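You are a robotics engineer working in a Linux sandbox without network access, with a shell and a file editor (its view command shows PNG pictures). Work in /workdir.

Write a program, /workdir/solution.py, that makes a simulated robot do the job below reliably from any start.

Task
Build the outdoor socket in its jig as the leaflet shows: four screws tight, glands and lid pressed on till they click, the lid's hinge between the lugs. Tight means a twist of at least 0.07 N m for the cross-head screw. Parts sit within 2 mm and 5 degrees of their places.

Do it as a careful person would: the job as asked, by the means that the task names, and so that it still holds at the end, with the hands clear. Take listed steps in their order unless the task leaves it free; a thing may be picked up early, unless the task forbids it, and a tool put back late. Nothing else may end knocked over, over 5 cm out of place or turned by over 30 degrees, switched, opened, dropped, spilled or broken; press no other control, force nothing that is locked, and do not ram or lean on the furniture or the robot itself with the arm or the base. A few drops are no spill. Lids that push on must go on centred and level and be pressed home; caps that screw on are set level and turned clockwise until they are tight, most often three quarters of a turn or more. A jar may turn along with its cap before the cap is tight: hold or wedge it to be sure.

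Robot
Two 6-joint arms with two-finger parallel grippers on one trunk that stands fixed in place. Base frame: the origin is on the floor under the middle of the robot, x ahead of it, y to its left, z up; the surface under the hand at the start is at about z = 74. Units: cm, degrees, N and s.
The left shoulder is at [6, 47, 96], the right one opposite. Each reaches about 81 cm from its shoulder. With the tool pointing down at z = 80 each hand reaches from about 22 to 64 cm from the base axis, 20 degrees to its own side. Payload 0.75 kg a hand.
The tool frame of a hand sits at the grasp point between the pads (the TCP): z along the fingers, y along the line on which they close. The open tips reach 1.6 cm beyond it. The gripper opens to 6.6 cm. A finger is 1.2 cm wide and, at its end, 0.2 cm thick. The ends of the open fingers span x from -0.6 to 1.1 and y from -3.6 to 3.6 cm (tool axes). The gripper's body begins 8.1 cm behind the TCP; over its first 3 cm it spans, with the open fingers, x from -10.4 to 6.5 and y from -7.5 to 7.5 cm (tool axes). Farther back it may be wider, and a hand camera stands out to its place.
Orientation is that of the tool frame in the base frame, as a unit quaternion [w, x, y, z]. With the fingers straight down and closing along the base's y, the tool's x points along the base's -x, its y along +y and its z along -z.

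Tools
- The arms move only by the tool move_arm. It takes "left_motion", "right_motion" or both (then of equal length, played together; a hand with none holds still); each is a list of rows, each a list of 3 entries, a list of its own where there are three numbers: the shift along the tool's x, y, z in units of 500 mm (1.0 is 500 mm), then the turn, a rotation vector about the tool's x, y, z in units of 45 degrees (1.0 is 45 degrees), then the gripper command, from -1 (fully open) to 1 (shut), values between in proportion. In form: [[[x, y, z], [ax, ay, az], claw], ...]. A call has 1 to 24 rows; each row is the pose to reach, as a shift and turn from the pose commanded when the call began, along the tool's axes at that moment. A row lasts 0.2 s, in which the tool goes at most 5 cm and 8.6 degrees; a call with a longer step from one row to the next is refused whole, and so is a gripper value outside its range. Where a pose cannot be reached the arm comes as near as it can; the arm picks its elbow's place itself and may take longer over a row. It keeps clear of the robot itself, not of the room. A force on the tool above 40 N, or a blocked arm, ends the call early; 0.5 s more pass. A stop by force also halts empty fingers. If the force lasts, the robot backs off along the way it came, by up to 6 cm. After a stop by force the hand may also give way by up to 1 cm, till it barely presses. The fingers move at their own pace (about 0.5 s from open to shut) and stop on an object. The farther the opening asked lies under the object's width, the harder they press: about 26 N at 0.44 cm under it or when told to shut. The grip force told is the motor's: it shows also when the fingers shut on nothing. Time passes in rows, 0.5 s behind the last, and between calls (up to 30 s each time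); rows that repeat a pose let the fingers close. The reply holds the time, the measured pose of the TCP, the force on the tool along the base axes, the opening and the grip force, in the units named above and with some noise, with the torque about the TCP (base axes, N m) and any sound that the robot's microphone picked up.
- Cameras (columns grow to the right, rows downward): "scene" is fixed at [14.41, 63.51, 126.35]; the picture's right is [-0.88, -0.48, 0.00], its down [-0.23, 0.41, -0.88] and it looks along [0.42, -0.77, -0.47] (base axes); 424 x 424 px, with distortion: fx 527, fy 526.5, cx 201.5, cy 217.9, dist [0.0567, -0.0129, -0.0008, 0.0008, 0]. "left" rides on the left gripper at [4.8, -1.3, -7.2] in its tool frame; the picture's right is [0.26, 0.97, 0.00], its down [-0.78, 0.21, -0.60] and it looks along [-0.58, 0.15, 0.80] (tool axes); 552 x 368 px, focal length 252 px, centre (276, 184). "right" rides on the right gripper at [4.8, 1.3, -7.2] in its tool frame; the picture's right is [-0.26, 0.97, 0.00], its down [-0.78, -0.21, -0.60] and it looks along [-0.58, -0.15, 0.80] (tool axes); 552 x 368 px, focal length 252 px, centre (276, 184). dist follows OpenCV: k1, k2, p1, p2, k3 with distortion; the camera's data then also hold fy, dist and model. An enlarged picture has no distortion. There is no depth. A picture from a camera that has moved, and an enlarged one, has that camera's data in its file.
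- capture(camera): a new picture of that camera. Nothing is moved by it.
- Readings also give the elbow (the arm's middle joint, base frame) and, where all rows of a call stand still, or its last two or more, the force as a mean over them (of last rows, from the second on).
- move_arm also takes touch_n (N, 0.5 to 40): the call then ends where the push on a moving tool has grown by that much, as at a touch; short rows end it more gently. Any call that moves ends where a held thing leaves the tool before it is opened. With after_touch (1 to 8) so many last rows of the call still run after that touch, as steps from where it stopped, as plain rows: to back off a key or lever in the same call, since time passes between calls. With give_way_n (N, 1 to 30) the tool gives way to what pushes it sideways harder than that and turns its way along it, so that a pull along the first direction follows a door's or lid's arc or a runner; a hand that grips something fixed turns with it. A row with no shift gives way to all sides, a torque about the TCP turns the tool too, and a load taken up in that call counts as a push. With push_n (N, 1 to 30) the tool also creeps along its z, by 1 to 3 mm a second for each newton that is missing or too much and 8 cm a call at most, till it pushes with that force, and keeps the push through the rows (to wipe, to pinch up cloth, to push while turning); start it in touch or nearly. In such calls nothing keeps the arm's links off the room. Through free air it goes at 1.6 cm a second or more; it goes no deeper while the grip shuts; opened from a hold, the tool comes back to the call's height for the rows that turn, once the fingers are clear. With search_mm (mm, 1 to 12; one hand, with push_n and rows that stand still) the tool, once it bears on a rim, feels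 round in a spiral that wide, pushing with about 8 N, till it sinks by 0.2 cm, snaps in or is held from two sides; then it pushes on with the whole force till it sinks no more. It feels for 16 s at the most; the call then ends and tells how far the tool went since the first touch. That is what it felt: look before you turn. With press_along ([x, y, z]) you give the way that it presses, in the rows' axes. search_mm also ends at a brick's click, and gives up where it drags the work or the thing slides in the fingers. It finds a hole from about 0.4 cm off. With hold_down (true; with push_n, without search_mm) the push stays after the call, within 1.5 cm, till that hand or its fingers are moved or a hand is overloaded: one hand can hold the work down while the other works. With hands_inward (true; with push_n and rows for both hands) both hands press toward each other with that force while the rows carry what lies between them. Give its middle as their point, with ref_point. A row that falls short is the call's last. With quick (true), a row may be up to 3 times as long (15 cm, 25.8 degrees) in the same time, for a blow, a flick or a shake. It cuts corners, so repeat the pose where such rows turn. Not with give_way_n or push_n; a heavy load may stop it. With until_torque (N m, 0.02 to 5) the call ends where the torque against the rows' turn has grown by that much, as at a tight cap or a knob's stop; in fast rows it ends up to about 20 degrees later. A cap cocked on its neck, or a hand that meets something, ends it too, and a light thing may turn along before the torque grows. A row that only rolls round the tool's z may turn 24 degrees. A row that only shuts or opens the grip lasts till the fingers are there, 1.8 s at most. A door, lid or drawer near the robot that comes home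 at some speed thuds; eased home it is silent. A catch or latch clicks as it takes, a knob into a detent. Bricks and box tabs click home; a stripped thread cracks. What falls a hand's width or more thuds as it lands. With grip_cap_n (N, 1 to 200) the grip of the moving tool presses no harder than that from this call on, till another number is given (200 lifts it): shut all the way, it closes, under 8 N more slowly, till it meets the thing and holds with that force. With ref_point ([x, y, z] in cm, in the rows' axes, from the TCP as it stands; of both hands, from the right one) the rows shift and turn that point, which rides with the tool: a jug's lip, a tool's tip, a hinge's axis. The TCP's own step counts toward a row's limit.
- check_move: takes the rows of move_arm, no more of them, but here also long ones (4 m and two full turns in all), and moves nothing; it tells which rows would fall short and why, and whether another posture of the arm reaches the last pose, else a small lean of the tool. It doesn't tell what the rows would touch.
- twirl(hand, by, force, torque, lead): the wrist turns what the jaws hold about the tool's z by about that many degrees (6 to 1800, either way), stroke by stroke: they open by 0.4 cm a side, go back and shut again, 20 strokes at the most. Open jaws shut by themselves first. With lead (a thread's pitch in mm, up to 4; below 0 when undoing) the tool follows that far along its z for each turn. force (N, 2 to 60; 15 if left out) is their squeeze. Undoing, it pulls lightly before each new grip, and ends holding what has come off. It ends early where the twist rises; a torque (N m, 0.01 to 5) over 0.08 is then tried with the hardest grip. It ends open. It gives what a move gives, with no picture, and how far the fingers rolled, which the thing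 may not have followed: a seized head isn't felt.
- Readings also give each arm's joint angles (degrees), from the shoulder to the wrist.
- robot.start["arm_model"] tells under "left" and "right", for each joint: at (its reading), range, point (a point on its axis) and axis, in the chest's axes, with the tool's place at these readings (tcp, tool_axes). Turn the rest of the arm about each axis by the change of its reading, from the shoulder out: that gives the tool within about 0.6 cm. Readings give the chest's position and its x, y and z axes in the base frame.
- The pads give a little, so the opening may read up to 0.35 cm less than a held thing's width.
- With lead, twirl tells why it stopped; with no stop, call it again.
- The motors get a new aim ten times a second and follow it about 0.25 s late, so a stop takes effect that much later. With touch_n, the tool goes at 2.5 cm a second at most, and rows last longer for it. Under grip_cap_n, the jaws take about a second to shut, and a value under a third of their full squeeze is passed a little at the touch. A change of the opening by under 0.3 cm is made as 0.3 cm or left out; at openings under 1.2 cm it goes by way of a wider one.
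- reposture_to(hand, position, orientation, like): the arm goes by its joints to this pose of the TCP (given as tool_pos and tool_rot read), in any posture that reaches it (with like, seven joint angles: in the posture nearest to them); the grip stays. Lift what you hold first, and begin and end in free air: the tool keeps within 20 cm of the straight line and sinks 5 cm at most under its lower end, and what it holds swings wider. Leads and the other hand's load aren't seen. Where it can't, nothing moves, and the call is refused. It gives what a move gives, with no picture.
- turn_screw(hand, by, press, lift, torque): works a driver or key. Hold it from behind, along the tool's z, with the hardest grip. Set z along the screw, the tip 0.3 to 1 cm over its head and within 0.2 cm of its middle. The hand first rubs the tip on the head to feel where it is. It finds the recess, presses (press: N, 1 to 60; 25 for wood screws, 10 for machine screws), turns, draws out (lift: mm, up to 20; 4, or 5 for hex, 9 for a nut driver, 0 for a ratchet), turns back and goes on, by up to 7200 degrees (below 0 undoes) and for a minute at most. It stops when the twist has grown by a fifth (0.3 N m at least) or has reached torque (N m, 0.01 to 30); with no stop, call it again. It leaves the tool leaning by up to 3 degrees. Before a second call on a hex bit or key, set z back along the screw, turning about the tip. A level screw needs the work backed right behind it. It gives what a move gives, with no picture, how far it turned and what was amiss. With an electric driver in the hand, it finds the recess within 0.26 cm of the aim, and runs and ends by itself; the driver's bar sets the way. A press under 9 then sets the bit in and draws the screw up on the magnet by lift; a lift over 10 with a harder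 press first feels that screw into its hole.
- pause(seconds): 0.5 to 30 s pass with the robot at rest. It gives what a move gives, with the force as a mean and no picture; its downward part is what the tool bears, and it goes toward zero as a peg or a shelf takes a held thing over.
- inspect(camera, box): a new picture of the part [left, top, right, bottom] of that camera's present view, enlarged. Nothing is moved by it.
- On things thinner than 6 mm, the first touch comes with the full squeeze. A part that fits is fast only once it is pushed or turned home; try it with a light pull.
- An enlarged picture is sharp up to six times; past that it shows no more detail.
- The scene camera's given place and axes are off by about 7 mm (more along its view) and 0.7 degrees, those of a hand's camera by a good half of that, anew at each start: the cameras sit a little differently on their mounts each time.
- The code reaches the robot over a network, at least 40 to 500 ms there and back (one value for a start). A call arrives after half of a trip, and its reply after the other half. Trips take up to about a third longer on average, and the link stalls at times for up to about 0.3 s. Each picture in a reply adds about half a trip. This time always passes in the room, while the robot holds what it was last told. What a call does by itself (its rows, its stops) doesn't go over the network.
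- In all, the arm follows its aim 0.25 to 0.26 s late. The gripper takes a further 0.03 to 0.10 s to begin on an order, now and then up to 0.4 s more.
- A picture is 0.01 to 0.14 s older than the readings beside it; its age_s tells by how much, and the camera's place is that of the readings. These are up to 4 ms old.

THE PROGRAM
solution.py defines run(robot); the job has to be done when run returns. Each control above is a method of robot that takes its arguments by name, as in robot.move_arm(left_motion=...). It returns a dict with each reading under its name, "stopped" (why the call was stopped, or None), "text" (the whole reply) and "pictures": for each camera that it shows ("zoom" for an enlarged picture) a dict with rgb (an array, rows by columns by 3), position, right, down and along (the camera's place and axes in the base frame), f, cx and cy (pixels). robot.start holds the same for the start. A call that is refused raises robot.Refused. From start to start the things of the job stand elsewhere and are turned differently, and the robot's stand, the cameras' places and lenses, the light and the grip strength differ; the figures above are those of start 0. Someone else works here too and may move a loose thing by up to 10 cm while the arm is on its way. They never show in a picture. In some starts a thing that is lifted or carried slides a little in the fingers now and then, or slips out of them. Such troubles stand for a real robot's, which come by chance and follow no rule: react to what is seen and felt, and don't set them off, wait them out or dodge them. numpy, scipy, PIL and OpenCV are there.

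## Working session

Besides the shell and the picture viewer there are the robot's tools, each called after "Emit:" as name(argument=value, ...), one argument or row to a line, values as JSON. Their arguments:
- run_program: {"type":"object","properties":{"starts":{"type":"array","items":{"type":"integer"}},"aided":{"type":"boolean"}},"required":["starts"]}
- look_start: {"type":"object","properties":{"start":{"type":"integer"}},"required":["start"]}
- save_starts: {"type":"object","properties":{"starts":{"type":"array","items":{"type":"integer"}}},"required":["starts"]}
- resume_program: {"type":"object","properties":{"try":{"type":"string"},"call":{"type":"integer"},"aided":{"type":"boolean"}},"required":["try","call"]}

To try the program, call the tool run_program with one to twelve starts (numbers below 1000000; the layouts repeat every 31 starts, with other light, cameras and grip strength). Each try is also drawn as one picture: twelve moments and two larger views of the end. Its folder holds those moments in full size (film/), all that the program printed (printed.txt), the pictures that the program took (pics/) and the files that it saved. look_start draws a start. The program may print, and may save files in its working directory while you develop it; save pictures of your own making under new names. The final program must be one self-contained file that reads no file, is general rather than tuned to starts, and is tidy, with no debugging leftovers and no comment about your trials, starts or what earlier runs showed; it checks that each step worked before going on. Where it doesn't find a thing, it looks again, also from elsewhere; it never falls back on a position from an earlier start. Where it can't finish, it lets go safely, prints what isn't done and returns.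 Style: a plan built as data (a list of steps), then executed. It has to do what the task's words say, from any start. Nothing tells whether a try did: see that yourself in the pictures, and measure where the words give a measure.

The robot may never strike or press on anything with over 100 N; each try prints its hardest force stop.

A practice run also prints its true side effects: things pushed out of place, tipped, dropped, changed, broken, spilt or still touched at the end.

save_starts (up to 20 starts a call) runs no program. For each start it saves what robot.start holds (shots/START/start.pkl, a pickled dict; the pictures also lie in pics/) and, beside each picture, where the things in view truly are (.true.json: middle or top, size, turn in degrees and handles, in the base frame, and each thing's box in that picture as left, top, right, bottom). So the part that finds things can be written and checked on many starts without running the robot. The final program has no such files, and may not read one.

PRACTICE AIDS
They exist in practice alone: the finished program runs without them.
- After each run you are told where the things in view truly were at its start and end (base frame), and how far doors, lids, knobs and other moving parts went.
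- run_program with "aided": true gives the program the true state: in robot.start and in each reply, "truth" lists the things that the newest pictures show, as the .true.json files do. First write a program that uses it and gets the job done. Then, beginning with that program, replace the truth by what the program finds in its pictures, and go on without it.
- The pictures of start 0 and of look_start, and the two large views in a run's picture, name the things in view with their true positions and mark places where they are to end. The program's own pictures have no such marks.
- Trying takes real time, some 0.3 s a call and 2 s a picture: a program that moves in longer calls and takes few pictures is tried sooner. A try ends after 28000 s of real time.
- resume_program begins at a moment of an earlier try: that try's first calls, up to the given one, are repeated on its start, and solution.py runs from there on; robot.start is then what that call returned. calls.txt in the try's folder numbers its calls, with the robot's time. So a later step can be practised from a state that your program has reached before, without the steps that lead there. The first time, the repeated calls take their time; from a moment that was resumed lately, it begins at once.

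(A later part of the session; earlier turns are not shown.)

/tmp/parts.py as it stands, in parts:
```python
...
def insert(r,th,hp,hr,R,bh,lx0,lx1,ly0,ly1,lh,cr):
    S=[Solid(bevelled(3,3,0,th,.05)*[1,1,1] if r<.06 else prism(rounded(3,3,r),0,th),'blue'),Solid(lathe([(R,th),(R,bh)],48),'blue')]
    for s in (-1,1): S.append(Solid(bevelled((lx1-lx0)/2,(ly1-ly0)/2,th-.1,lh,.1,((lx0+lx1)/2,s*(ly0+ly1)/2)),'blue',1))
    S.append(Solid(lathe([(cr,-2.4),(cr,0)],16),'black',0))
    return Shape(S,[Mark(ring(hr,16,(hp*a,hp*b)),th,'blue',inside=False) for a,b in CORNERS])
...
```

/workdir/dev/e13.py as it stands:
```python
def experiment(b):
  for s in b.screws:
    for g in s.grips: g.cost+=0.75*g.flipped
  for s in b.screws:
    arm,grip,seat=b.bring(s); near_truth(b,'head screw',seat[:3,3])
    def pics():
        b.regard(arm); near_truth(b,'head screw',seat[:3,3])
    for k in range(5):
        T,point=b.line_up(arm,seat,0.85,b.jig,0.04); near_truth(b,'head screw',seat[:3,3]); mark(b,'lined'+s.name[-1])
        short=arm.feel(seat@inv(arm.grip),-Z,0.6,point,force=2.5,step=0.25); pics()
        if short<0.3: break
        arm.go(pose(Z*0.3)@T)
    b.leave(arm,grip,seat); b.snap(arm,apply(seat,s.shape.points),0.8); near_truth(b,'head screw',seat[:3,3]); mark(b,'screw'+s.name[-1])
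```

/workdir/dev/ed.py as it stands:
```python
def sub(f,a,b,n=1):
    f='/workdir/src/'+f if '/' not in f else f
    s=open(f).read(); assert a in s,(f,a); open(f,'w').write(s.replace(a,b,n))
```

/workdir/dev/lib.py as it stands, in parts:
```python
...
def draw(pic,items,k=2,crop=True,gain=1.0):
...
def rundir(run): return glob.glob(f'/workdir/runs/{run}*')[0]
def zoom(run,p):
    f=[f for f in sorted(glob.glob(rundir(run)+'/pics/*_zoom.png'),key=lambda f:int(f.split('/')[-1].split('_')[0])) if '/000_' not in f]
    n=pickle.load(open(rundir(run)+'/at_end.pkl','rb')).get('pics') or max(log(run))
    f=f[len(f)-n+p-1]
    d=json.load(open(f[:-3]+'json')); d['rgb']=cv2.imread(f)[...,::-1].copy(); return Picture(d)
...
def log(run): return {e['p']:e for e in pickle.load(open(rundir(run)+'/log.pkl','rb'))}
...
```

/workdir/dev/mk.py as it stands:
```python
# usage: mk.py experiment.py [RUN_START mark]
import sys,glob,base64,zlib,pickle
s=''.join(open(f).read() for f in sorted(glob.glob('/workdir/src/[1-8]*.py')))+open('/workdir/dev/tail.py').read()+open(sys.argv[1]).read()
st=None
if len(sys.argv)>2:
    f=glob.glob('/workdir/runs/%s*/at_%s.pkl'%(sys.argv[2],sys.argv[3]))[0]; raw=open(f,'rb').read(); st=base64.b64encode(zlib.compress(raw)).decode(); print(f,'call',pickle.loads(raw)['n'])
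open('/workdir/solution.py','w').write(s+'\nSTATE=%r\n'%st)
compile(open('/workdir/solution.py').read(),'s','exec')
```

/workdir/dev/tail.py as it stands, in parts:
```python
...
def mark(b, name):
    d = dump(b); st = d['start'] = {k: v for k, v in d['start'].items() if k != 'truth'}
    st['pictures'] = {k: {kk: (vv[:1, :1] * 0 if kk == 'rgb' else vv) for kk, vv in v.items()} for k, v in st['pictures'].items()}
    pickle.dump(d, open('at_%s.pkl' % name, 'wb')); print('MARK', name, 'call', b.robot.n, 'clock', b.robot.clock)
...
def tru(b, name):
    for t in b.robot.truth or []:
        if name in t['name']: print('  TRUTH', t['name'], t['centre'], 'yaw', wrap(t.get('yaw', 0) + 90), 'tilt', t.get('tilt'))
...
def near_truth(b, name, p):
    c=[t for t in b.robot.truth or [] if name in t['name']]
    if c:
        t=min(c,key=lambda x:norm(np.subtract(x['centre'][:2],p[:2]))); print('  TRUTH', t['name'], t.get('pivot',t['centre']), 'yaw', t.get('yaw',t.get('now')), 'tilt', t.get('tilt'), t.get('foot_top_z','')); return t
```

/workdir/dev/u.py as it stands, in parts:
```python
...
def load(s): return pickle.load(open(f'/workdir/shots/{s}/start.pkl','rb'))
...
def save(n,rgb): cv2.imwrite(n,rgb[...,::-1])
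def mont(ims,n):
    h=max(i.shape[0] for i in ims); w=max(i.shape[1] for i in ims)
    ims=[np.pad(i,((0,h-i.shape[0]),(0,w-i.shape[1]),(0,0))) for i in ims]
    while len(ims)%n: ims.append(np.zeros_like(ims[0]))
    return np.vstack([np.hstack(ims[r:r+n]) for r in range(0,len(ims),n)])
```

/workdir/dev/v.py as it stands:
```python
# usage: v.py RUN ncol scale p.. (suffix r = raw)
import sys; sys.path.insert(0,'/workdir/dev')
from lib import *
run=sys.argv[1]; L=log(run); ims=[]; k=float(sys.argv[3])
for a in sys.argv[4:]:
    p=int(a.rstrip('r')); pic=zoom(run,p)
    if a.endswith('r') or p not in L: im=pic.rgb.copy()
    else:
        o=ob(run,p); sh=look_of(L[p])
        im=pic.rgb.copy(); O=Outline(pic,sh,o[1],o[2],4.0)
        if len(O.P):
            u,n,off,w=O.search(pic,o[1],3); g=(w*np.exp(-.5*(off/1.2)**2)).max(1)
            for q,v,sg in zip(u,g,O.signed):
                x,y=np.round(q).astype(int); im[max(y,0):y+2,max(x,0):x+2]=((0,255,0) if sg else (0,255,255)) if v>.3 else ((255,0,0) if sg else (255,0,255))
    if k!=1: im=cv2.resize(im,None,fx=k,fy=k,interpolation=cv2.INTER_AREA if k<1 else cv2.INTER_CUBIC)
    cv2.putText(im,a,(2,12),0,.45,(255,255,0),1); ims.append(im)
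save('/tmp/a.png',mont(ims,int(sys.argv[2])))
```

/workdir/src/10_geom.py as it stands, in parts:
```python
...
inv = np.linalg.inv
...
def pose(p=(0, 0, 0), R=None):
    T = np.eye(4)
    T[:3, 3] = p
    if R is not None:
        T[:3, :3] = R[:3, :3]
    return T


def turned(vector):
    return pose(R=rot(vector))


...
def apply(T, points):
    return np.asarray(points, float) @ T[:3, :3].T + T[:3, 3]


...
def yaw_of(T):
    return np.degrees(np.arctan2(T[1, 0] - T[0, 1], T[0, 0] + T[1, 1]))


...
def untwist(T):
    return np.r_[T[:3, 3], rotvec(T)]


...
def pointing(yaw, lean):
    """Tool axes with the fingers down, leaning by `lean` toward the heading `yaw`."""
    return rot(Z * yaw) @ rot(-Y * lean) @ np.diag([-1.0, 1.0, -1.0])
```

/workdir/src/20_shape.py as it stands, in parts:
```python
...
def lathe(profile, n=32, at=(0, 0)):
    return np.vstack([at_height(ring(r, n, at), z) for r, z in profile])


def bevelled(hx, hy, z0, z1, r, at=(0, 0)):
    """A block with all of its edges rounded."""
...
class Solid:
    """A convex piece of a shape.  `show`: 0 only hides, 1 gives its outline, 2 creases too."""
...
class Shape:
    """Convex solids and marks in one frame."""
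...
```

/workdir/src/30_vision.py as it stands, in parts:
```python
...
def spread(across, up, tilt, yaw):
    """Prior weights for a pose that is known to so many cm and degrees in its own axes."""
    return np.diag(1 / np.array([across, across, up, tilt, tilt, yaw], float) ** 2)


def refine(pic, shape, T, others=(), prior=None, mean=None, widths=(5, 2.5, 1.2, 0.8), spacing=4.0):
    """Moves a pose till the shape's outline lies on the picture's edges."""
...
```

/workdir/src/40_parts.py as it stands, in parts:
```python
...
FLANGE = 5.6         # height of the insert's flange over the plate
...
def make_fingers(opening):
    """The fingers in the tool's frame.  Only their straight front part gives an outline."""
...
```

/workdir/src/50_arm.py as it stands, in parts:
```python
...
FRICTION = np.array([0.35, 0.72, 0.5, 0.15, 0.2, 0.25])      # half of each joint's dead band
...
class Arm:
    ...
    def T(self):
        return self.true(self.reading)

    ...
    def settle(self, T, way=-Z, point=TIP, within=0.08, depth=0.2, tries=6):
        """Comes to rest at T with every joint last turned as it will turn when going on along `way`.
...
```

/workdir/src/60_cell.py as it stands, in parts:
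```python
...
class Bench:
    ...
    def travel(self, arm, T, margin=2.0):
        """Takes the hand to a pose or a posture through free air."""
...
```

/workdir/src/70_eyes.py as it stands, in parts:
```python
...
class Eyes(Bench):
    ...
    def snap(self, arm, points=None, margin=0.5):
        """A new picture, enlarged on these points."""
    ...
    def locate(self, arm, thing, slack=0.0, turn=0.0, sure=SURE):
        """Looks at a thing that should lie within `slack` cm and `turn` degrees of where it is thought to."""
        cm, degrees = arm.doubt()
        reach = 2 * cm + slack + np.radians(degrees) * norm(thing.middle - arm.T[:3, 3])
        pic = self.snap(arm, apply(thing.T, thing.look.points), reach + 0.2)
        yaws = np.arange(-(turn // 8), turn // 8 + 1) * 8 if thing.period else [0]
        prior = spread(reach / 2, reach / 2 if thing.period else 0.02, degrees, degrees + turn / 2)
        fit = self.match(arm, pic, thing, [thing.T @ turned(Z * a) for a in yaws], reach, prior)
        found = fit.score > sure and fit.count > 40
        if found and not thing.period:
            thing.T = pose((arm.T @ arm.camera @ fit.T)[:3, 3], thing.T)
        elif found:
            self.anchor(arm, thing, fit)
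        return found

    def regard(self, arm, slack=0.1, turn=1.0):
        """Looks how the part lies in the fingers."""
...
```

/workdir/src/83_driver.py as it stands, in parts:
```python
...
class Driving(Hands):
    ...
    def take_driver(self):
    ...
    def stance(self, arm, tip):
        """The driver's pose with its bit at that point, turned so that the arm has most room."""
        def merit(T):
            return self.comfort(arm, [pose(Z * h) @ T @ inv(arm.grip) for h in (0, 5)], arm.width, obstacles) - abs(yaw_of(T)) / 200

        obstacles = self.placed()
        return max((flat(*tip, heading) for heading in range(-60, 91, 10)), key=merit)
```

```bash
cd /workdir; export OMP_NUM_THREADS=1 OPENBLAS_NUM_THREADS=1; python3 - <<'E'
import sys; sys.path.insert(0,'dev')
from ed import sub
sub('src/70_eyes.py',"found = fit.score > sure and fit.count > 40\n        if found and not thing.period:","found = fit.score > (sure if thing.period else 0.4) and fit.count > 40\n        if found and not thing.period:")
E
python3 dev/mk.py dev/e13.py 031 insert
```

```text
/workdir/runs/031_start18/at_insert.pkl call 391
```

Emit:
resume_program(
  try="031_start18",
  call=391,
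  aided=true,
)

```text
start 18: the program ran to its end; ended at 955 s after 182 calls; force stops 0; side effects: none; picture: runs/041_start18/film.png
truly, at the start (base frame, cm): large socket box middle [41.2, 9.0, 76.5], turned 131.0 degrees; terminal strip middle [38.4, -3.5, 74.7], turned 76.0 degrees; large gasket middle [44.5, 32.6, 75.4], turned -95.0 degrees; large socket insert middle [36.5, -11.1, 76.2], turned 169.0 degrees; large cable gland middle [45.9, -25.0, 75.5], turned 96.0 degrees; large cable gland middle [46.6, -32.2, 75.5], turned 96.0 degrees; cross-head screw middle [41.6, -23.6, 75.2], turned 96.0 degrees; cross-head screw middle [41.9, -27.2, 75.2], turned 96.0 degrees; large socket lid middle [46.6, 22.0, 74.6], turned 105.0 degrees; electric cross screwdriver middle [60.5, -20.8, 89.9], turned -88.0 degrees; way bar (green end pushed in: it drives in; red: o middle [60.0, -20.8, 84.8], slid to 0.5 (shut -0.5, open 0.5); screw stand middle [44.3, -28.9, 74.6], turned -84.0 degrees; cross screwdriver middle [60.8, -29.1, 84.1], turned -88.0 degrees; electric cross screwdriver shaft middle [60.5, -20.8, 79.5], turned to -0.0 degrees (shut 0.0, open 360.0); tool block middle [60.7, -25.0, 77.5], turned -88.0 degrees; gasket rest middle [44.5, 32.6, 74.6], turned -95.0 degrees
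truly, at the end (base frame, cm): large socket box middle [50.4, -5.0, 77.9], turned 90.0 degrees; large gasket middle [50.4, -5.0, 80.5], turned -180.0 degrees; large socket insert middle [50.6, -5.0, 79.9], turned -90.0 degrees; large cable gland middle [50.4, -1.8, 77.3], turned -180.0 degrees; large cable gland middle [50.4, -8.3, 77.3], turned 0.0 degrees; cross-head screw middle [52.7, -2.7, 80.8], turned 166.0 degrees; cross-head screw middle [52.7, -7.3, 80.8], turned 151.0 degrees; cross-head screw middle [48.1, -2.8, 80.8], turned 82.0 degrees; cross-head screw middle [48.1, -7.3, 80.8], turned 125.0 degrees; large socket lid middle [46.6, 22.0, 74.6], turned 105.0 degrees; way bar (green end pushed in: it drives in; red: o middle [60.0, -20.8, 84.8], slid to 0.5 (shut -0.5, open 0.5); electric cross screwdriver middle [60.5, -20.8, 89.9], turned -88.0 degrees; tool block middle [60.7, -25.0, 77.5], turned -88.0 degrees; cross screwdriver middle [60.8, -29.1, 84.1], turned -88.0 degrees; screw stand middle [44.6, -28.5, 74.6], turned -85.0 degrees; outdoor socket leaflet middle [78.7, 6.7, 87.3], turned -91.0 degrees
truly, parts that move: way bar (green end pushed in: it drives in; red: o slides from -5 (shut) to 5 (open) mm: 5 at the start, 5 to 5 on the way, 5 at the end; electric cross screwdriver shaft turns from 0 (shut) to 360 (open) degrees: -0 at the start, -0 to -0 on the way, -0 at the end
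MARK screw3 call 523 clock 870.2
[523] plan ('screw 4', 'right', 8, array([ 0. ,  0. , -0.4]), 'n', array([48.33, -6.95]), 45, array([ 0.1 ,  0.1 , -0.99]), True)
[524] jaws (2.0, 1.99)
  [528 p40] r sees stand 0.93 n217 reach 3.4 d [-0.09 -0.3  -0.16] [-0.7  1.1  0.3]
  [529 p41] r sees screw 4 0.62 n116 reach 1.1 d [-0.    0.02  0.  ] [-0.   0.   0.4]
  [531 p42] r sees screw 4 0.56 n172 reach 0.4 d [ 0.01  0.01 -0.01] [ 0.  -0.1 -0. ]
  [533 p43] r sees screw 4 0.59 n170 reach 0.4 d [-0.   -0.03 -0.03] [ 0.  -0.1  0. ]
[539] settle (array([-0.1 , -0.01, -0.04]), array([-0.05,  0.26, -0.12]))
[541] jaws (0, 0.84)
  [543 p44] r sees screw 4 0.85 n231 reach 0.3 d [-0.15 -0.02 -0.02] [-0.5 -0.1 -0.1]
[543] pick (True, 0.84, array([-0.06, -0.  ,  0.02, -0.48, -0.34,  0.07]))
  [547 p45] r sees jig 0.68 n915 reach 2.6 d [ 0.22 -0.06 -0.12] [ 0.1 -0.8  0. ]
  TRUTH cross-head screw [48.0, -7.6, 83.0] yaw 135.0 tilt 1 [82.0, 84.0]
  [550 p46] r sees screw 4 0.90 n229 reach 0.2 d [-0.01 -0.01 -0.  ] [ 0.1 -0.2 -0. ]
  [551 p47] r sees jig 0.64 n938 reach 0.3 d [-0.05  0.    0.01] [-0.2  0.2  0.1]
  line up [-0.11 -0.33  0.68] [-0.6  0.  -0.5]
[557] settle (array([-0.04, -0.08, -0.16]), array([-0.11,  0.09, -0.29]))
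  [558 p48] r sees screw 4 0.90 n228 reach 0.2 d [-0.01 -0.01  0.02] [-0.2  0.4 -0. ]
  [559 p49] r sees jig 0.65 n931 reach 0.2 d [-0.02 -0.01  0.02] [-0.   0.1 -0. ]
  line up [-0.06 -0.08 -0.16] [-0.3  0.4 -0.3]
[561] settle (array([-0.02, -0.01, -0.1 ]), array([-0.3 ,  0.37, -0.12]))
  [562 p50] r sees screw 4 0.90 n227 reach 0.2 d [0. 0. 0.] [ 0.1 -0.2 -0. ]
  [563 p51] r sees jig 0.66 n946 reach 0.2 d [0.   0.   0.01] [-0.1  0.   0. ]
  line up [-0.03 -0.02 -0.11] [-0.1  0.1 -0.2]
  TRUTH cross-head screw [48.1, -7.3, 82.2] yaw 135.0 tilt 1 [81.2, 83.2]
MARK lined4 call 563 clock 939.6
   feel left 0.49 short 0.45 [-0.01 -0.05  0.45] [-0.1 -0.2 -0.4]
   feel left 0.24 short 0.34 [ 0.05 -0.01  0.34] [0.4 0.  0.1]
   feel left -0.01 short 0.04 [ 0.04 -0.01  0.04] [-0.1  0.  -0.2]
   feel left -0.26 short -0.09 [ 0.11  0.03 -0.09] [-0.1  0.1  1.9]
   feel left -0.51 short -0.13 [ 0.21  0.14 -0.13] [0.  1.3 4.8]
  [569 p52] r sees screw 4 0.92 n172 reach 0.2 d [ 0.08  0.05 -0.07] [-1.3  1.  -0. ]
  TRUTH cross-head screw [48.3, -7.2, 81.4] yaw 135.0 tilt 5 [80.3, 82.4]
[570] jaws (1.4, 1.44)
[572] jaws (6.6, 6.58)
  TRUTH cross-head screw [48.1, -7.3, 80.8] yaw 125.0 tilt 0 [79.8, 81.8]
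MARK screw4 call 573 clock 955.1
MARK end call 573 clock 955.1
```

```bash
cd /workdir; cat runs/041*/printed.txt | head -150
```

```text
[391] plan ('screw 1', 'right', 22, array([ 0. , -0. , -0.4]), 'n', array([52.91, -2.37]), 82, array([ 0.05,  0.37, -0.93]), True)
[392] jaws (2.0, 2.04)
  [396 p1] r sees stand 0.86 n365 reach 3.5 d [-0.42  0.67 -0.11] [0.4 0.7 2.7]
  [397 p2] r sees screw 1 0.61 n108 reach 1.1 d [ 0.    0.01 -0.04] [-0.1 -0.   0.4]
  [399 p3] r sees screw 1 0.72 n147 reach 0.4 d [-0.01 -0.   -0.02] [-0.2  0.1 -0. ]
  [401 p4] r sees screw 1 0.80 n148 reach 0.4 d [-0.01  0.03 -0.02] [-0.1  0.   0. ]
[403] settle (array([0.07, 0.07, 0.06]), array([-0.06, -0.31,  0.06]))
[405] jaws (0, 0.82)
  [407 p5] r sees screw 1 0.96 n216 reach 0.3 d [-0.02 -0.   -0.  ] [-4.4  0.4  0. ]
[407] pick (True, 0.82, array([-0.1 , -0.  , -0.06, -4.25,  1.2 , -0.04]))
  [411 p6] r sees jig 0.82 n765 reach 2.6 d [-0.09 -0.51 -0.5 ] [-1.5  0.3 -0.8]
  TRUTH cross-head screw [52.7, -2.6, 83.2] yaw 174.0 tilt 1 [82.2, 84.2]
  [414 p7] r sees screw 1 0.87 n219 reach 0.2 d [ 0.01  0.02 -0.04] [-0.2  0.2  0. ]
  [415 p8] r sees jig 0.85 n592 reach 0.6 d [ 0.05 -0.01  0.03] [ 0.1 -0.2  0.2]
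  line up [0.02 0.15 0.89] [-0.3  0.3  0. ]
[421] settle (array([0.14, 0.06, 1.03]), array([ 0.45, -0.45, -0.01]))
  [422 p9] r sees screw 1 0.85 n221 reach 0.2 d [-0.  0. -0.] [-0.2  0.2 -0. ]
  [423 p10] r sees jig 0.77 n576 reach 0.3 d [-0.05 -0.06  0.  ] [ 0.3  0.1 -0.1]
  line up [0.18 0.17 1.01] [-0.1 -0.4  0.1]
[428] settle (array([ 0.02, -0.02, -0.17]), array([ 0.05, -0.08, -0.08]))
  [429 p11] r sees screw 1 0.94 n220 reach 0.2 d [ 0. -0.  0.] [ 0.3  0.4 -0. ]
  [430 p12] r sees jig 0.80 n625 reach 0.3 d [-0.    0.04  0.02] [0.  0.  0.1]
  line up [ 0.01 -0.05 -0.18] [ 0.3  0.3 -0.2]
  TRUTH cross-head screw [52.7, -2.9, 82.2] yaw 173.0 tilt 1 [81.2, 83.2]
MARK lined1 call 430 clock 722.5
   feel left 0.42 short 0.38 [ 0.04 -0.11  0.38] [-1.9 -1.1 -0.1]
   feel left 0.17 short 0.36 [ 0.15 -0.04  0.36] [-0.7 -0.1  0.4]
   feel left -0.08 short -0.12 [ 0.13 -0.05 -0.12] [1.1 0.8 2.8]
  [434 p13] r sees screw 1 0.96 n165 reach 0.2 d [-0.02 -0.05  0.04] [1.  0.8 0.1]
  TRUTH cross-head screw [52.8, -2.9, 81.4] yaw 173.0 tilt 3 [80.4, 82.4]
[435] jaws (1.4, 1.44)
[437] jaws (6.6, 6.55)
  TRUTH cross-head screw [52.8, -2.6, 81.4] yaw 176.0 tilt 16 [80.3, 82.5]
MARK screw1 call 438 clock 734.2
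[438] plan ('screw 2', 'right', 15, array([-0. ,  0. , -0.4]), 'n', array([52.91, -6.95]), 68, array([ 0.1 ,  0.24, -0.97]), True)
[439] jaws (2.0, 2.04)
  [443 p15] r sees stand 0.88 n302 reach 3.4 d [0.18 0.24 0.38] [ 0.6 -0.3  0.1]
  [444 p16] r sees screw 2 0.62 n109 reach 1.1 d [-0.01  0.01 -0.02] [-0.  -0.   0.5]
  [446 p17] r sees screw 2 0.74 n160 reach 0.4 d [-0.01  0.01 -0.02] [-0.1 -0.  -0. ]
[447] settle (array([-0.02,  0.03,  0.04]), array([0.06, 0.14, 0.  ]))
[449] jaws (0, 0.79)
  [451 p18] r sees screw 2 0.96 n213 reach 0.3 d [ 0.06 -0.   -0.05] [0.3 3.2 0.1]
[451] pick (True, 0.79, array([ 0.08, -0.01, -0.09,  0.56,  3.06,  0.06]))
  [455 p19] r sees jig 0.78 n1008 reach 2.6 d [ 0.07 -0.02 -0.28] [-0.1 -0.   0.4]
  TRUTH cross-head screw [52.8, -7.5, 83.2] yaw 162.0 tilt 1 [82.2, 84.2]
  [458 p20] r sees screw 2 0.98 n211 reach 0.2 d [ 0.02  0.02 -0.04] [-0.2  0.2  0. ]
  [459 p21] r sees jig 0.64 n1310 reach 0.3 d [-0.03  0.06  0.06] [ 0.4 -0.  -0.1]
  line up [ 0.14 -0.11  0.86] [-0.8  0.3 -0.2]
[465] settle (array([0.01, 0.03, 0.17]), array([ 0.33, -0.17,  0.12]))
  [466 p22] r sees screw 2 0.97 n211 reach 0.2 d [ 0.    0.01 -0.01] [-0.1  0.1  0. ]
  [467 p23] r sees jig 0.63 n1271 reach 0.3 d [-0.06 -0.    0.01] [0.1 0.1 0.1]
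  line up [0.06 0.05 0.16] [ 0.2 -0.2 -0. ]
[468] settle (array([ 0.02, -0.04,  0.04]), array([ 0.18, -0.02,  0.11]))
  [469 p24] r sees screw 2 0.98 n211 reach 0.2 d [ 0.    0.01 -0.01] [ 0. -0.  0.]
  [470 p25] r sees jig 0.62 n1272 reach 0.2 d [ 0.01 -0.01 -0.01] [-0.1  0.   0. ]
  line up [ 0.01 -0.02  0.04] [ 0.3 -0.1  0.1]
  TRUTH cross-head screw [52.7, -7.4, 82.4] yaw 163.0 tilt 1 [81.4, 83.4]
MARK lined2 call 470 clock 786.8
   feel left 0.64 short 0.62 [ 0.03 -0.03  0.62] [ 0.1  0.  -0.2]
   feel left 0.39 short 0.02 [-0.18 -0.22  0.02] [-1.5 -1.6 -0.4]
   feel left 0.14 short -0.16 [-0.17 -0.25 -0.16] [-2.3 -2.  -0. ]
   feel left -0.11 short -0.48 [-0.09 -0.22 -0.48] [-2.8 -1.8 -0.3]
   feel left -0.36 short -0.51 [-0.02 -0.16 -0.51] [-1.5 -1.3  0.5]
   feel left -0.61 short -0.59 [ 0.02 -0.12 -0.59] [-1.5 -1.2  0.9]
  [477 p26] r sees screw 2 0.79 n120 reach 0.2 d [ 0.05  0.09 -0.05] [-1.5  0.1 -0. ]
  TRUTH cross-head screw [52.7, -7.4, 80.9] yaw 163.0 tilt 12 [79.8, 82.0]
[478] jaws (1.4, 1.37)
[480] jaws (6.6, 6.6)
  TRUTH cross-head screw [52.7, -7.3, 80.8] yaw 151.0 tilt 0 [79.8, 81.8]
MARK screw2 call 481 clock 802.7
[481] plan ('screw 3', 'right', 15, array([-0. ,  0. , -0.4]), 'n', array([48.33, -2.37]), -8, array([ 0.26, -0.03, -0.97]), True)
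[482] jaws (2.0, 2.04)
  [486 p28] r sees stand 0.92 n274 reach 3.4 d [0.06 0.07 0.22] [-0.5  0.1 -1.4]
  [487 p29] r sees screw 3 0.66 n110 reach 1.1 d [ 0.01 -0.01 -0.02] [-0.  -0.  -0.4]
  [489 p30] r sees screw 3 0.73 n153 reach 0.5 d [ 0.02  0.01 -0.02] [ 0.  -0.1 -0. ]
  [491 p31] r sees screw 3 0.78 n155 reach 0.5 d [ 0.01 -0.02  0.  ] [-0.  -0.1 -0. ]
[493] settle (array([0.07, 0.01, 0.  ]), array([ 0.07, -0.11,  0.12]))
[495] jaws (0, 0.82)
  [497 p32] r sees screw 3 0.91 n228 reach 0.3 d [-0.11 -0.02 -0.02] [ 1.3 -0.2  0. ]
[497] pick (True, 0.82, array([-0.18, -0.01, -0.02,  1.25, -0.19, -0.12]))
  [501 p33] r sees jig 0.78 n1128 reach 2.6 d [0.31 0.17 0.03] [ 0.2 -1.3 -0.7]
  TRUTH cross-head screw [48.3, -2.9, 83.1] yaw 82.0 tilt 0 [82.1, 84.1]
  [504 p34] r sees screw 3 0.87 n225 reach 0.2 d [ 0. -0.  0.] [ 0.   0.2 -0. ]
  [505 p35] r sees jig 0.70 n1221 reach 0.6 d [-0.02  0.07  0.01] [0.1 0.2 0.3]
  line up [ 0.17 -0.14  0.81] [-0.5 -0.2 -0.8]
[511] settle (array([ 0.03, -0.02, -0.24]), array([ 0.19,  0.02, -0.  ]))
  [512 p36] r sees screw 3 0.85 n224 reach 0.2 d [-0.01  0.    0.01] [0.1 0.5 0. ]
  [513 p37] r sees jig 0.71 n1160 reach 0.3 d [0.04 0.01 0.01] [0.  0.1 0. ]
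  line up [-0.04 -0.01 -0.25] [ 0.3  0.5 -0. ]
  TRUTH cross-head screw [48.1, -2.8, 82.1] yaw 83.0 tilt 1 [81.1, 83.1]
MARK lined3 call 513 clock 856.0
   feel left 0.35 short 0.52 [-0.03  0.02  0.52] [-1.2 -2.1 -0. ]
   feel left 0.10 short 0.41 [-0.01  0.05  0.41] [-1.3 -1.9  0.3]
   feel left -0.15 short 0.19 [0.01 0.06 0.19] [-1.2 -1.7 -0.1]
   feel left -0.40 short -0.30 [-0.05 -0.05 -0.3 ] [-0.6 -0.7  0.3]
   feel left -0.65 short -0.43 [-0.02 -0.   -0.43] [-0.7 -1.4  0.4]
  [519 p38] r sees screw 3 0.82 n151 reach 0.2 d [ 0.01 -0.   -0.01] [-0.1  0.1  0. ]
  TRUTH cross-head screw [48.1, -2.7, 81.1] yaw 83.0 tilt 0 [80.1, 82.1]
[520] jaws (1.4, 1.42)
[522] jaws (6.6, 6.6)
  TRUTH cross-head screw [48.1, -2.8, 80.8] yaw 83.0 tilt 0 [79.8, 81.8]
MARK screw3 call 523 clock 870.2
[523] plan ('screw 4', 'right', 8, array([ 0. ,  0. , -0.4]), 'n', array([48.33, -6.95]), 45, array([ 0.1 ,  0.1 , -0.99]), True)
[524] jaws (2.0, 1.99)
  [528 p40] r sees stand 0.93 n217 reach 3.4 d [-0.09 -0.3  -0.16] [-0.7  1.1  0.3]
  [529 p41] r sees screw 4 0.62 n116 reach 1.1 d [-0.    0.02  0.  ] [-0.   0.   0.4]
  [531 p42] r sees screw 4 0.56 n172 reach 0.4 d [ 0.01  0.01 -0.01] [ 0.  -0.1 -0. ]
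  [533 p43] r sees screw 4 0.59 n170 reach 0.4 d [-0.   -0.03 -0.03] [ 0.  -0.1  0. ]
[539] settle (array([-0.1 , -0.01, -0.04]), array([-0.05,  0.26, -0.12]))
[541] jaws (0, 0.84)
  [543 p44] r sees screw 4 0.85 n231 reach 0.3 d [-0.15 -0.02 -0.02] [-0.5 -0.1 -0.1]
[543] pick (True, 0.84, array([-0.06, -0.  ,  0.02, -0.48, -0.34,  0.07]))
  [547 p45] r sees jig 0.68 n915 reach 2.6 d [ 0.22 -0.06 -0.12] [ 0.1 -0.8  0. ]
  TRUTH cross-head screw [48.0, -7.6, 83.0] yaw 135.0 tilt 1 [82.0, 84.0]
  [550 p46] r sees screw 4 0.90 n229 reach 0.2 d [-0.01 -0.01 -0.  ] [ 0.1 -0.2 -0. ]
  [551 p47] r sees jig 0.64 n938 reach 0.3 d [-0.05  0.    0.01] [-0.2  0.2  0.1]
  line up [-0.11 -0.33  0.68] [-0.6  0.  -0.5]
[557] settle (array([-0.04, -0.08, -0.16]), array([-0.11,  0.09, -0.29]))
  [558 p48] r sees screw 4 0.90 n228 reach 0.2 d [-0.01 -0.01  0.02] [-0.2  0.4 -0. ]
  [559 p49] r sees jig 0.65 n931 reach 0.2 d [-0.02 -0.01  0.02] [-0.   0.1 -0. ]
  line up [-0.06 -0.08 -0.16] [-0.3  0.4 -0.3]
[561] settle (array([-0.02, -0.01, -0.1 ]), array([-0.3 ,  0.37, -0.12]))
  [562 p50] r sees screw 4 0.90 n227 reach 0.2 d [0. 0. 0.] [ 0.1 -0.2 -0. ]
  [563 p51] r sees jig 0.66 n946 reach 0.2 d [0.   0.   0.01] [-0.1  0.   0. ]
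  line up [-0.03 -0.02 -0.11] [-0.1  0.1 -0.2]
  TRUTH cross-head screw [48.1, -7.3, 82.2] yaw 135.0 tilt 1 [81.2, 83.2]
MARK lined4 call 563 clock 939.6
   feel left 0.49 short 0.45 [-0.01 -0.05  0.45] [-0.1 -0.2 -0.4]
   feel left 0.24 short 0.34 [ 0.05 -0.01  0.34] [0.4 0.  0.1]
   feel left -0.01 short 0.04 [ 0.04 -0.01  0.04] [-0.1  0.  -0.2]
   feel left -0.26 short -0.09 [ 0.11  0.03 -0.09] [-0.1  0.1  1.9]
   feel left -0.51 short -0.13 [ 0.21  0.14 -0.13] [0.  1.3 4.8]
  [569 p52] r sees screw 4 0.92 n172 reach 0.2 d [ 0.08  0.05 -0.07] [-1.3  1.  -0. ]
  TRUTH cross-head screw [48.3, -7.2, 81.4] yaw 135.0 tilt 5 [80.3, 82.4]
[570] jaws (1.4, 1.44)
[572] jaws (6.6, 6.58)
  TRUTH cross-head screw [48.1, -7.3, 80.8] yaw 125.0 tilt 0 [79.8, 81.8]
MARK screw4 call 573 clock 955.1
MARK end call 573 clock 955.1
```

```bash
cd /workdir; export OMP_NUM_THREADS=1 OPENBLAS_NUM_THREADS=1
cat > dev/e14.py <<'E'
def experiment(b):
    for s in b.screws: s.T=b.jig.T@pose((*s.seat[:2,3],FLANGE+0.8))
    arm=b.take_driver(); tru(b,'electric'); b.snap(arm)
    b.regard(arm,0.15,2); b.snap(arm,apply(arm.T@arm.grip,[[0,0,0]]),1.5); mark(b,'driver')
    s=b.screws[0]; D=b.stance(arm,s.T[:3,3]); print(yaw_of(D))
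    b.travel(arm,pose(Z*3)@D@inv(arm.grip)); print(arm.q)
    b.snap(arm); b.locate(arm,b.jig,sure=0.45); b.snap(arm,apply(arm.T@arm.grip,[[0,0,0]]),1.5)
    b.travel(b.left,pose((47,5,86),pointing(-50,36))); b.locate(b.left,b.jig,sure=0.45)
    arm.settle(pose(Z*1)@D@inv(arm.grip),point=arm.grip[:3,3])
    b.locate(arm,b.jig,sure=0.45); b.regard(arm)
    b.snap(arm,apply(arm.T@arm.grip,[[0,0,0]]),1.5); b.snap(arm,apply(arm.T@arm.grip,[[0,0,0],[0,0,9]]),1.); b.snap(b.left,apply(arm.T@arm.grip,[[0,0,0]]),2.5); b.snap(b.left)
    near_truth(b,'shaft',s.T[:3,3]); print((arm.T@arm.grip)[:3,3],b.jig.T[:3,3]); mark(b,'over')
E
python3 dev/mk.py dev/e14.py 041 screw4
```

```text
/workdir/runs/041_start18/at_screw4.pkl call 573
```

Emit:
resume_program(
  try="041_start18",
  call=573,
  aided=true,
)

```text
start 18: the program ran to its end; ended at 1017 s after 37 calls; force stops 0; side effects: os rack power is still touched; picture: runs/042_start18/film.png
truly, at the start (base frame, cm): large socket box middle [41.2, 9.0, 76.5], turned 131.0 degrees; terminal strip middle [38.4, -3.5, 74.7], turned 76.0 degrees; large gasket middle [44.5, 32.6, 75.4], turned -95.0 degrees; large socket insert middle [36.5, -11.1, 76.2], turned 169.0 degrees; large cable gland middle [45.9, -25.0, 75.5], turned 96.0 degrees; large cable gland middle [46.6, -32.2, 75.5], turned 96.0 degrees; cross-head screw middle [41.6, -23.6, 75.2], turned 96.0 degrees; cross-head screw middle [41.9, -27.2, 75.2], turned 96.0 degrees; large socket lid middle [46.6, 22.0, 74.6], turned 105.0 degrees; electric cross screwdriver middle [60.5, -20.8, 89.9], turned -88.0 degrees; way bar (green end pushed in: it drives in; red: o middle [60.0, -20.8, 84.8], slid to 0.5 (shut -0.5, open 0.5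); screw stand middle [44.3, -28.9, 74.6], turned -84.0 degrees; cross screwdriver middle [60.8, -29.1, 84.1], turned -88.0 degrees; electric cross screwdriver shaft middle [60.5, -20.8, 79.5], turned to -0.0 degrees (shut 0.0, open 360.0); tool block middle [60.7, -25.0, 77.5], turned -88.0 degrees; gasket rest middle [44.5, 32.6, 74.6], turned -95.0 degrees
truly, at the end (base frame, cm): large socket box middle [50.4, -5.0, 77.9], turned 90.0 degrees; large gasket middle [50.4, -5.0, 80.5], turned -180.0 degrees; large socket insert middle [50.6, -5.0, 79.9], turned -90.0 degrees; large cable gland middle [50.4, -1.8, 77.3], turned -180.0 degrees; cross-head screw middle [52.7, -2.7, 80.8], turned 166.0 degrees; cross-head screw middle [52.7, -7.3, 80.8], turned 151.0 degrees; cross-head screw middle [48.1, -2.8, 80.8], turned 82.0 degrees; cross-head screw middle [48.1, -7.3, 80.8], turned 125.0 degrees; large socket lid middle [46.6, 22.0, 74.6], turned 105.0 degrees; electric cross screwdriver middle [53.2, -3.2, 98.2], turned -91.0 degrees; way bar (green end pushed in: it drives in; red: o middle [52.8, -3.1, 93.2], slid to 0.5 (shut -0.5, open 0.5); electric cross screwdriver shaft middle [53.3, -3.1, 87.9], turned to 0.2 degrees (shut 0.0, open 360.0); gasket rest middle [44.5, 32.6, 74.6], turned -95.0 degrees; outdoor socket leaflet middle [78.7, 6.7, 87.3], turned -91.0 degrees; tool block middle [60.5, -25.0, 77.5], turned -87.0 degrees; screw stand middle [44.6, -28.5, 74.6], turned -85.0 degrees
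truly, parts that move: way bar (green end pushed in: it drives in; red: o slides from -5 (shut) to 5 (open) mm: 5 at the start, 5 to 5 on the way, 5 at the end; electric cross screwdriver shaft turns from 0 (shut) to 360 (open) degrees: -0 at the start, -0 to 0.2 on the way, 0.2 at the end
right [np.float64(2.801501750946045), np.float64(2.820377826690674), np.float64(2.929564952850342)]
[574] jaws (6.0, 5.98)
  [578 p1] r sees electric driver 0.89 n260 reach 3.5 d [-0.96  2.42  0.03] [2.5 1.  3.8]
  [580 p2] r sees electric driver 0.94 n249 reach 0.6 d [ 0.02 -0.14 -0.04] [-0.1  0.1 -0.5]
  [582 p3] r sees electric driver 0.98 n264 reach 0.5 d [ 0.03 -0.14 -0.02] [-0.1 -0.  -0.3]
[583] settle (array([-0.04, -0.01, -0.1 ]), array([ 0.21,  0.29, -0.1 ]))
[585] jaws (0, 4.18)
  TRUTH electric cross screwdriver [60.2, -20.5, 97.5] yaw 2.0 tilt 1
  TRUTH electric cross screwdriver shaft [60.4, -20.6, 87.1] yaw 90.0 tilt None
  [588 p5] r sees electric driver 0.92 n292 reach 0.3 d [ 0.41 -0.09  0.04] [-0.3 -1.4 -0.2]
MARK driver call 589 clock 984.0
0.0
[ 60.34 -37.82  61.16 -93.    60.19 -66.85]
  [593 p8] r sees jig 0.85 n626 reach 3.0 d [0.08 0.78 0.42] [-0.  -1.2  2.5]
  [598 p10] l sees jig 0.65 n838 reach 2.7 d [-0.25  0.01  0.15] [-0.9  1.1  0.6]
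[604] settle (array([ 0.27, -0.41,  0.09]), array([ 0.1 , -0.21, -0.49]))
  [605 p11] r sees jig 0.91 n647 reach 0.4 d [-0.14  0.07 -0.04] [0.1 0.3 0.2]
  [606 p12] r sees electric driver 0.93 n295 reach 0.2 d [ 0.03  0.01 -0.05] [ 0.  -0.1 -0.1]
  TRUTH electric cross screwdriver shaft [53.4, -3.1, 83.0] yaw 0.2 tilt None 
[53.37 -2.81 82.9 ] [50.62 -4.66 75.4 ]
MARK over call 610 clock 1014.6
MARK end call 610 clock 1014.6
```

```bash
cd /workdir; export OMP_NUM_THREADS=1 OPENBLAS_NUM_THREADS=1; python3 dev/v.py 042 3 1 4r 6r 7r 9r 11 12 13r 14r 15r; python3 - <<'E'
import sys; sys.path.insert(0,'/workdir/dev')
from lib import *
for e in pickle.load(open(rundir('042')+'/set.pkl','rb')):
    aim=e['path'][-1]+e['way']*FRICTION-e['sag']
    print(e['n'],e['side'][0],'q',e['q'].round(0),'way',''.join('-0+'[int(w)+1] for w in e['way']),'q-aim',(e['q']-aim).round(2),'err',(e['q']-e['path'][-1]).round(2),'off',e['off'].round(2))
E
```

```text
583 r q [  38.  -41.   92. -135.   52.  -25.] way -+---- q-aim [ 0.58 -0.43  0.44  0.8  -0.2   0.39] err [ 0.04 -0.01  0.03  0.26 -0.18  0.11] off [-0.04 -0.01 -0.1 ]
599 r q [ 60. -38.  63. -97.  59. -62.] way -++-++ q-aim [ 0.2  -0.24 -0.6   0.92 -0.19 -0.11] err [-0.44 -0.39 -0.06  0.04  0.03  0.36] off [ 0.35 -0.38  0.46]
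600 r q [ 60. -37.  63. -97.  59. -62.] way -++-++ q-aim [-0.16 -0.43 -0.43  0.71 -0.18  0.35] err [-0.44 -0.27  0.16 -0.2   0.01  0.53] off [ 0.33 -0.39  0.24]
601 r q [ 60. -37.  63. -97.  59. -62.] way -++-++ q-aim [-0.4  -0.53 -0.5   0.82 -0.15  0.18] err [-0.45 -0.23  0.    0.01  0.04  0.08] off [ 0.35 -0.39  0.25]
602 r q [ 60. -37.  63. -97.  59. -62.] way -++-++ q-aim [-0.52 -0.52 -0.43  0.54  0.11  0.59] err [-0.39 -0.13  0.07 -0.28  0.28  0.45] off [ 0.32 -0.4   0.22]
603 r q [ 60. -37.  63. -97.  59. -63.] way -++-++ q-aim [-0.74 -0.45 -0.8   0.79 -0.09  0.07] err [-0.49 -0.01 -0.32  0.07 -0.   -0.21] off [ 0.43 -0.33  0.21]
604 r q [ 60. -37.  64. -97.  59. -62.] way -++-++ q-aim [-0.77 -0.59 -0.31  0.51  0.11  0.56] err [-0.37 -0.16  0.27 -0.24  0.19  0.34] off [ 0.27 -0.41  0.09]
```

View /tmp/a.png

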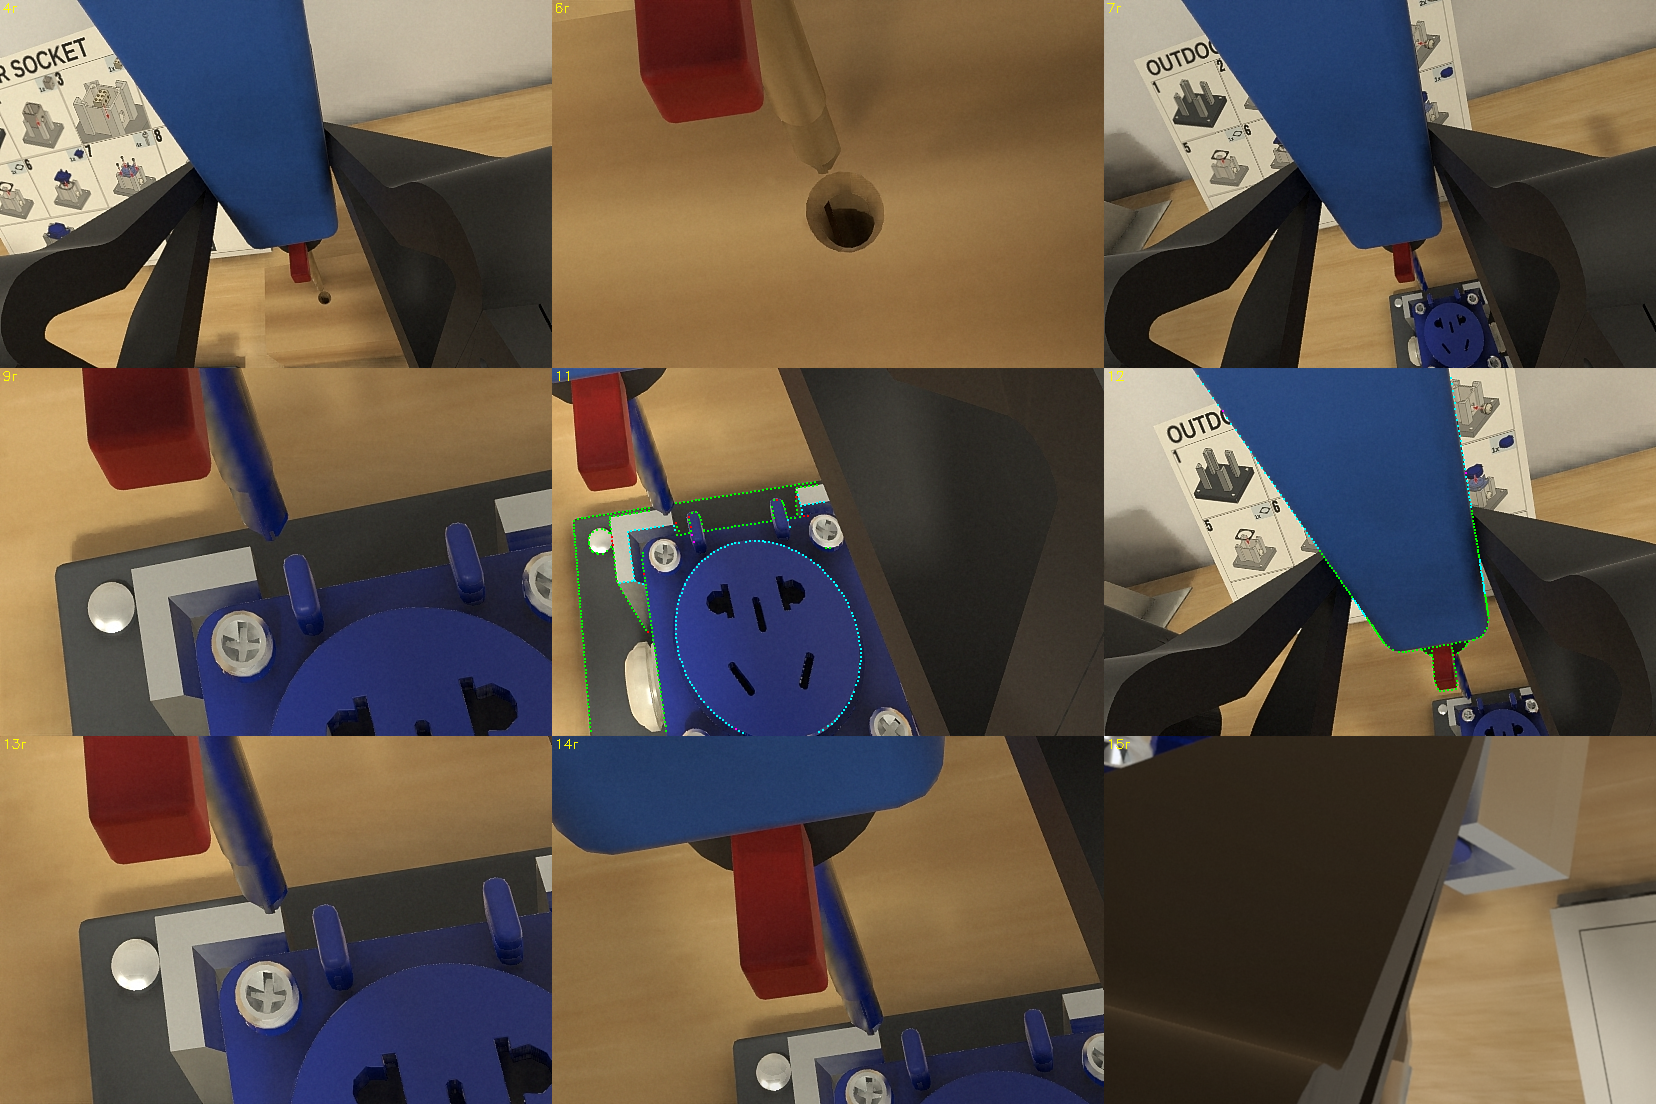

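```bash
cd /workdir; export OMP_NUM_THREADS=1 OPENBLAS_NUM_THREADS=1; cat > /tmp/s.py <<'E'
import sys; sys.path.insert(0,'/workdir/dev')
from lib import *
def make(hx,hy,z0,rb,rn,zn,bx,by,b0,b1,t0,zc,r1,zh,r2):
    solids = [Solid(bevelled(hx, hy, z0, 22, rb), 'blue', 1),
              Solid(lathe([(0.7, 8.6), (rn, zn), (rn, 11.4)], 24), 'black', 1),
              Solid(bevelled(bx/2,by,b0,b1,0.1,(-bx/2,0)), 'red', 1),
              Solid(lathe([(t0, 0), (r1, zc), (r1, zh)], 16), 'black', 1),Solid(lathe([(r2, zh), (r2, 8.6)], 16), 'black', 1)]
    return Shape(solids)
par=dict(hx=2.08,hy=2.1,z0=11.37,rb=0.75,rn=1.37,zn=9.68,bx=3.06,by=0.37,b0=10.2,b1=11.0,t0=0.08,zc=0.7,r1=0.28,zh=2.1,r2=0.34)
L=log('042'); e=L[12]; oth=[(make_fingers(4.18),inv(e['camera']))]
sh=make(**par)
T=e['T']@pose((0,0,12))@turned((0,-1,0))@pose((0,0,-12))
ims=[]
O=[]
for p in (14,13,9,6,12,7):
    pic=zoom('042',p)
    f=refine(pic,sh,T,oth,prior=spread(.2,.05,1,1),widths=(6,3,1.5)); O.append([pic,f.T,oth])
    print(p,round(f.score,2),untwist(inv(e['T'])@f.T))
save('/tmp/a.png',mont([draw(o[0],[(sh,o[1])],2,crop=True)[:700,:620] for o in O[:4]],4))
E
python3 /tmp/s.py
```

```text
14 0.69 [ 0.241  0.047 -0.009  0.029 -1.023 -0.051]
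13 0.74 [ 0.261  0.032 -0.02  -0.124 -1.338  0.362]
9 0.66 [ 0.369  0.052 -0.014  0.052 -1.788  0.154]
6 0.55 [ 0.254  0.006 -0.006 -0.163 -1.275  0.293]
12 0.93 [ 0.073  0.027 -0.023  0.108 -0.271 -0.217]
7 0.93 [ 0.107  0.027 -0.011  0.103 -0.375 -0.112]
```

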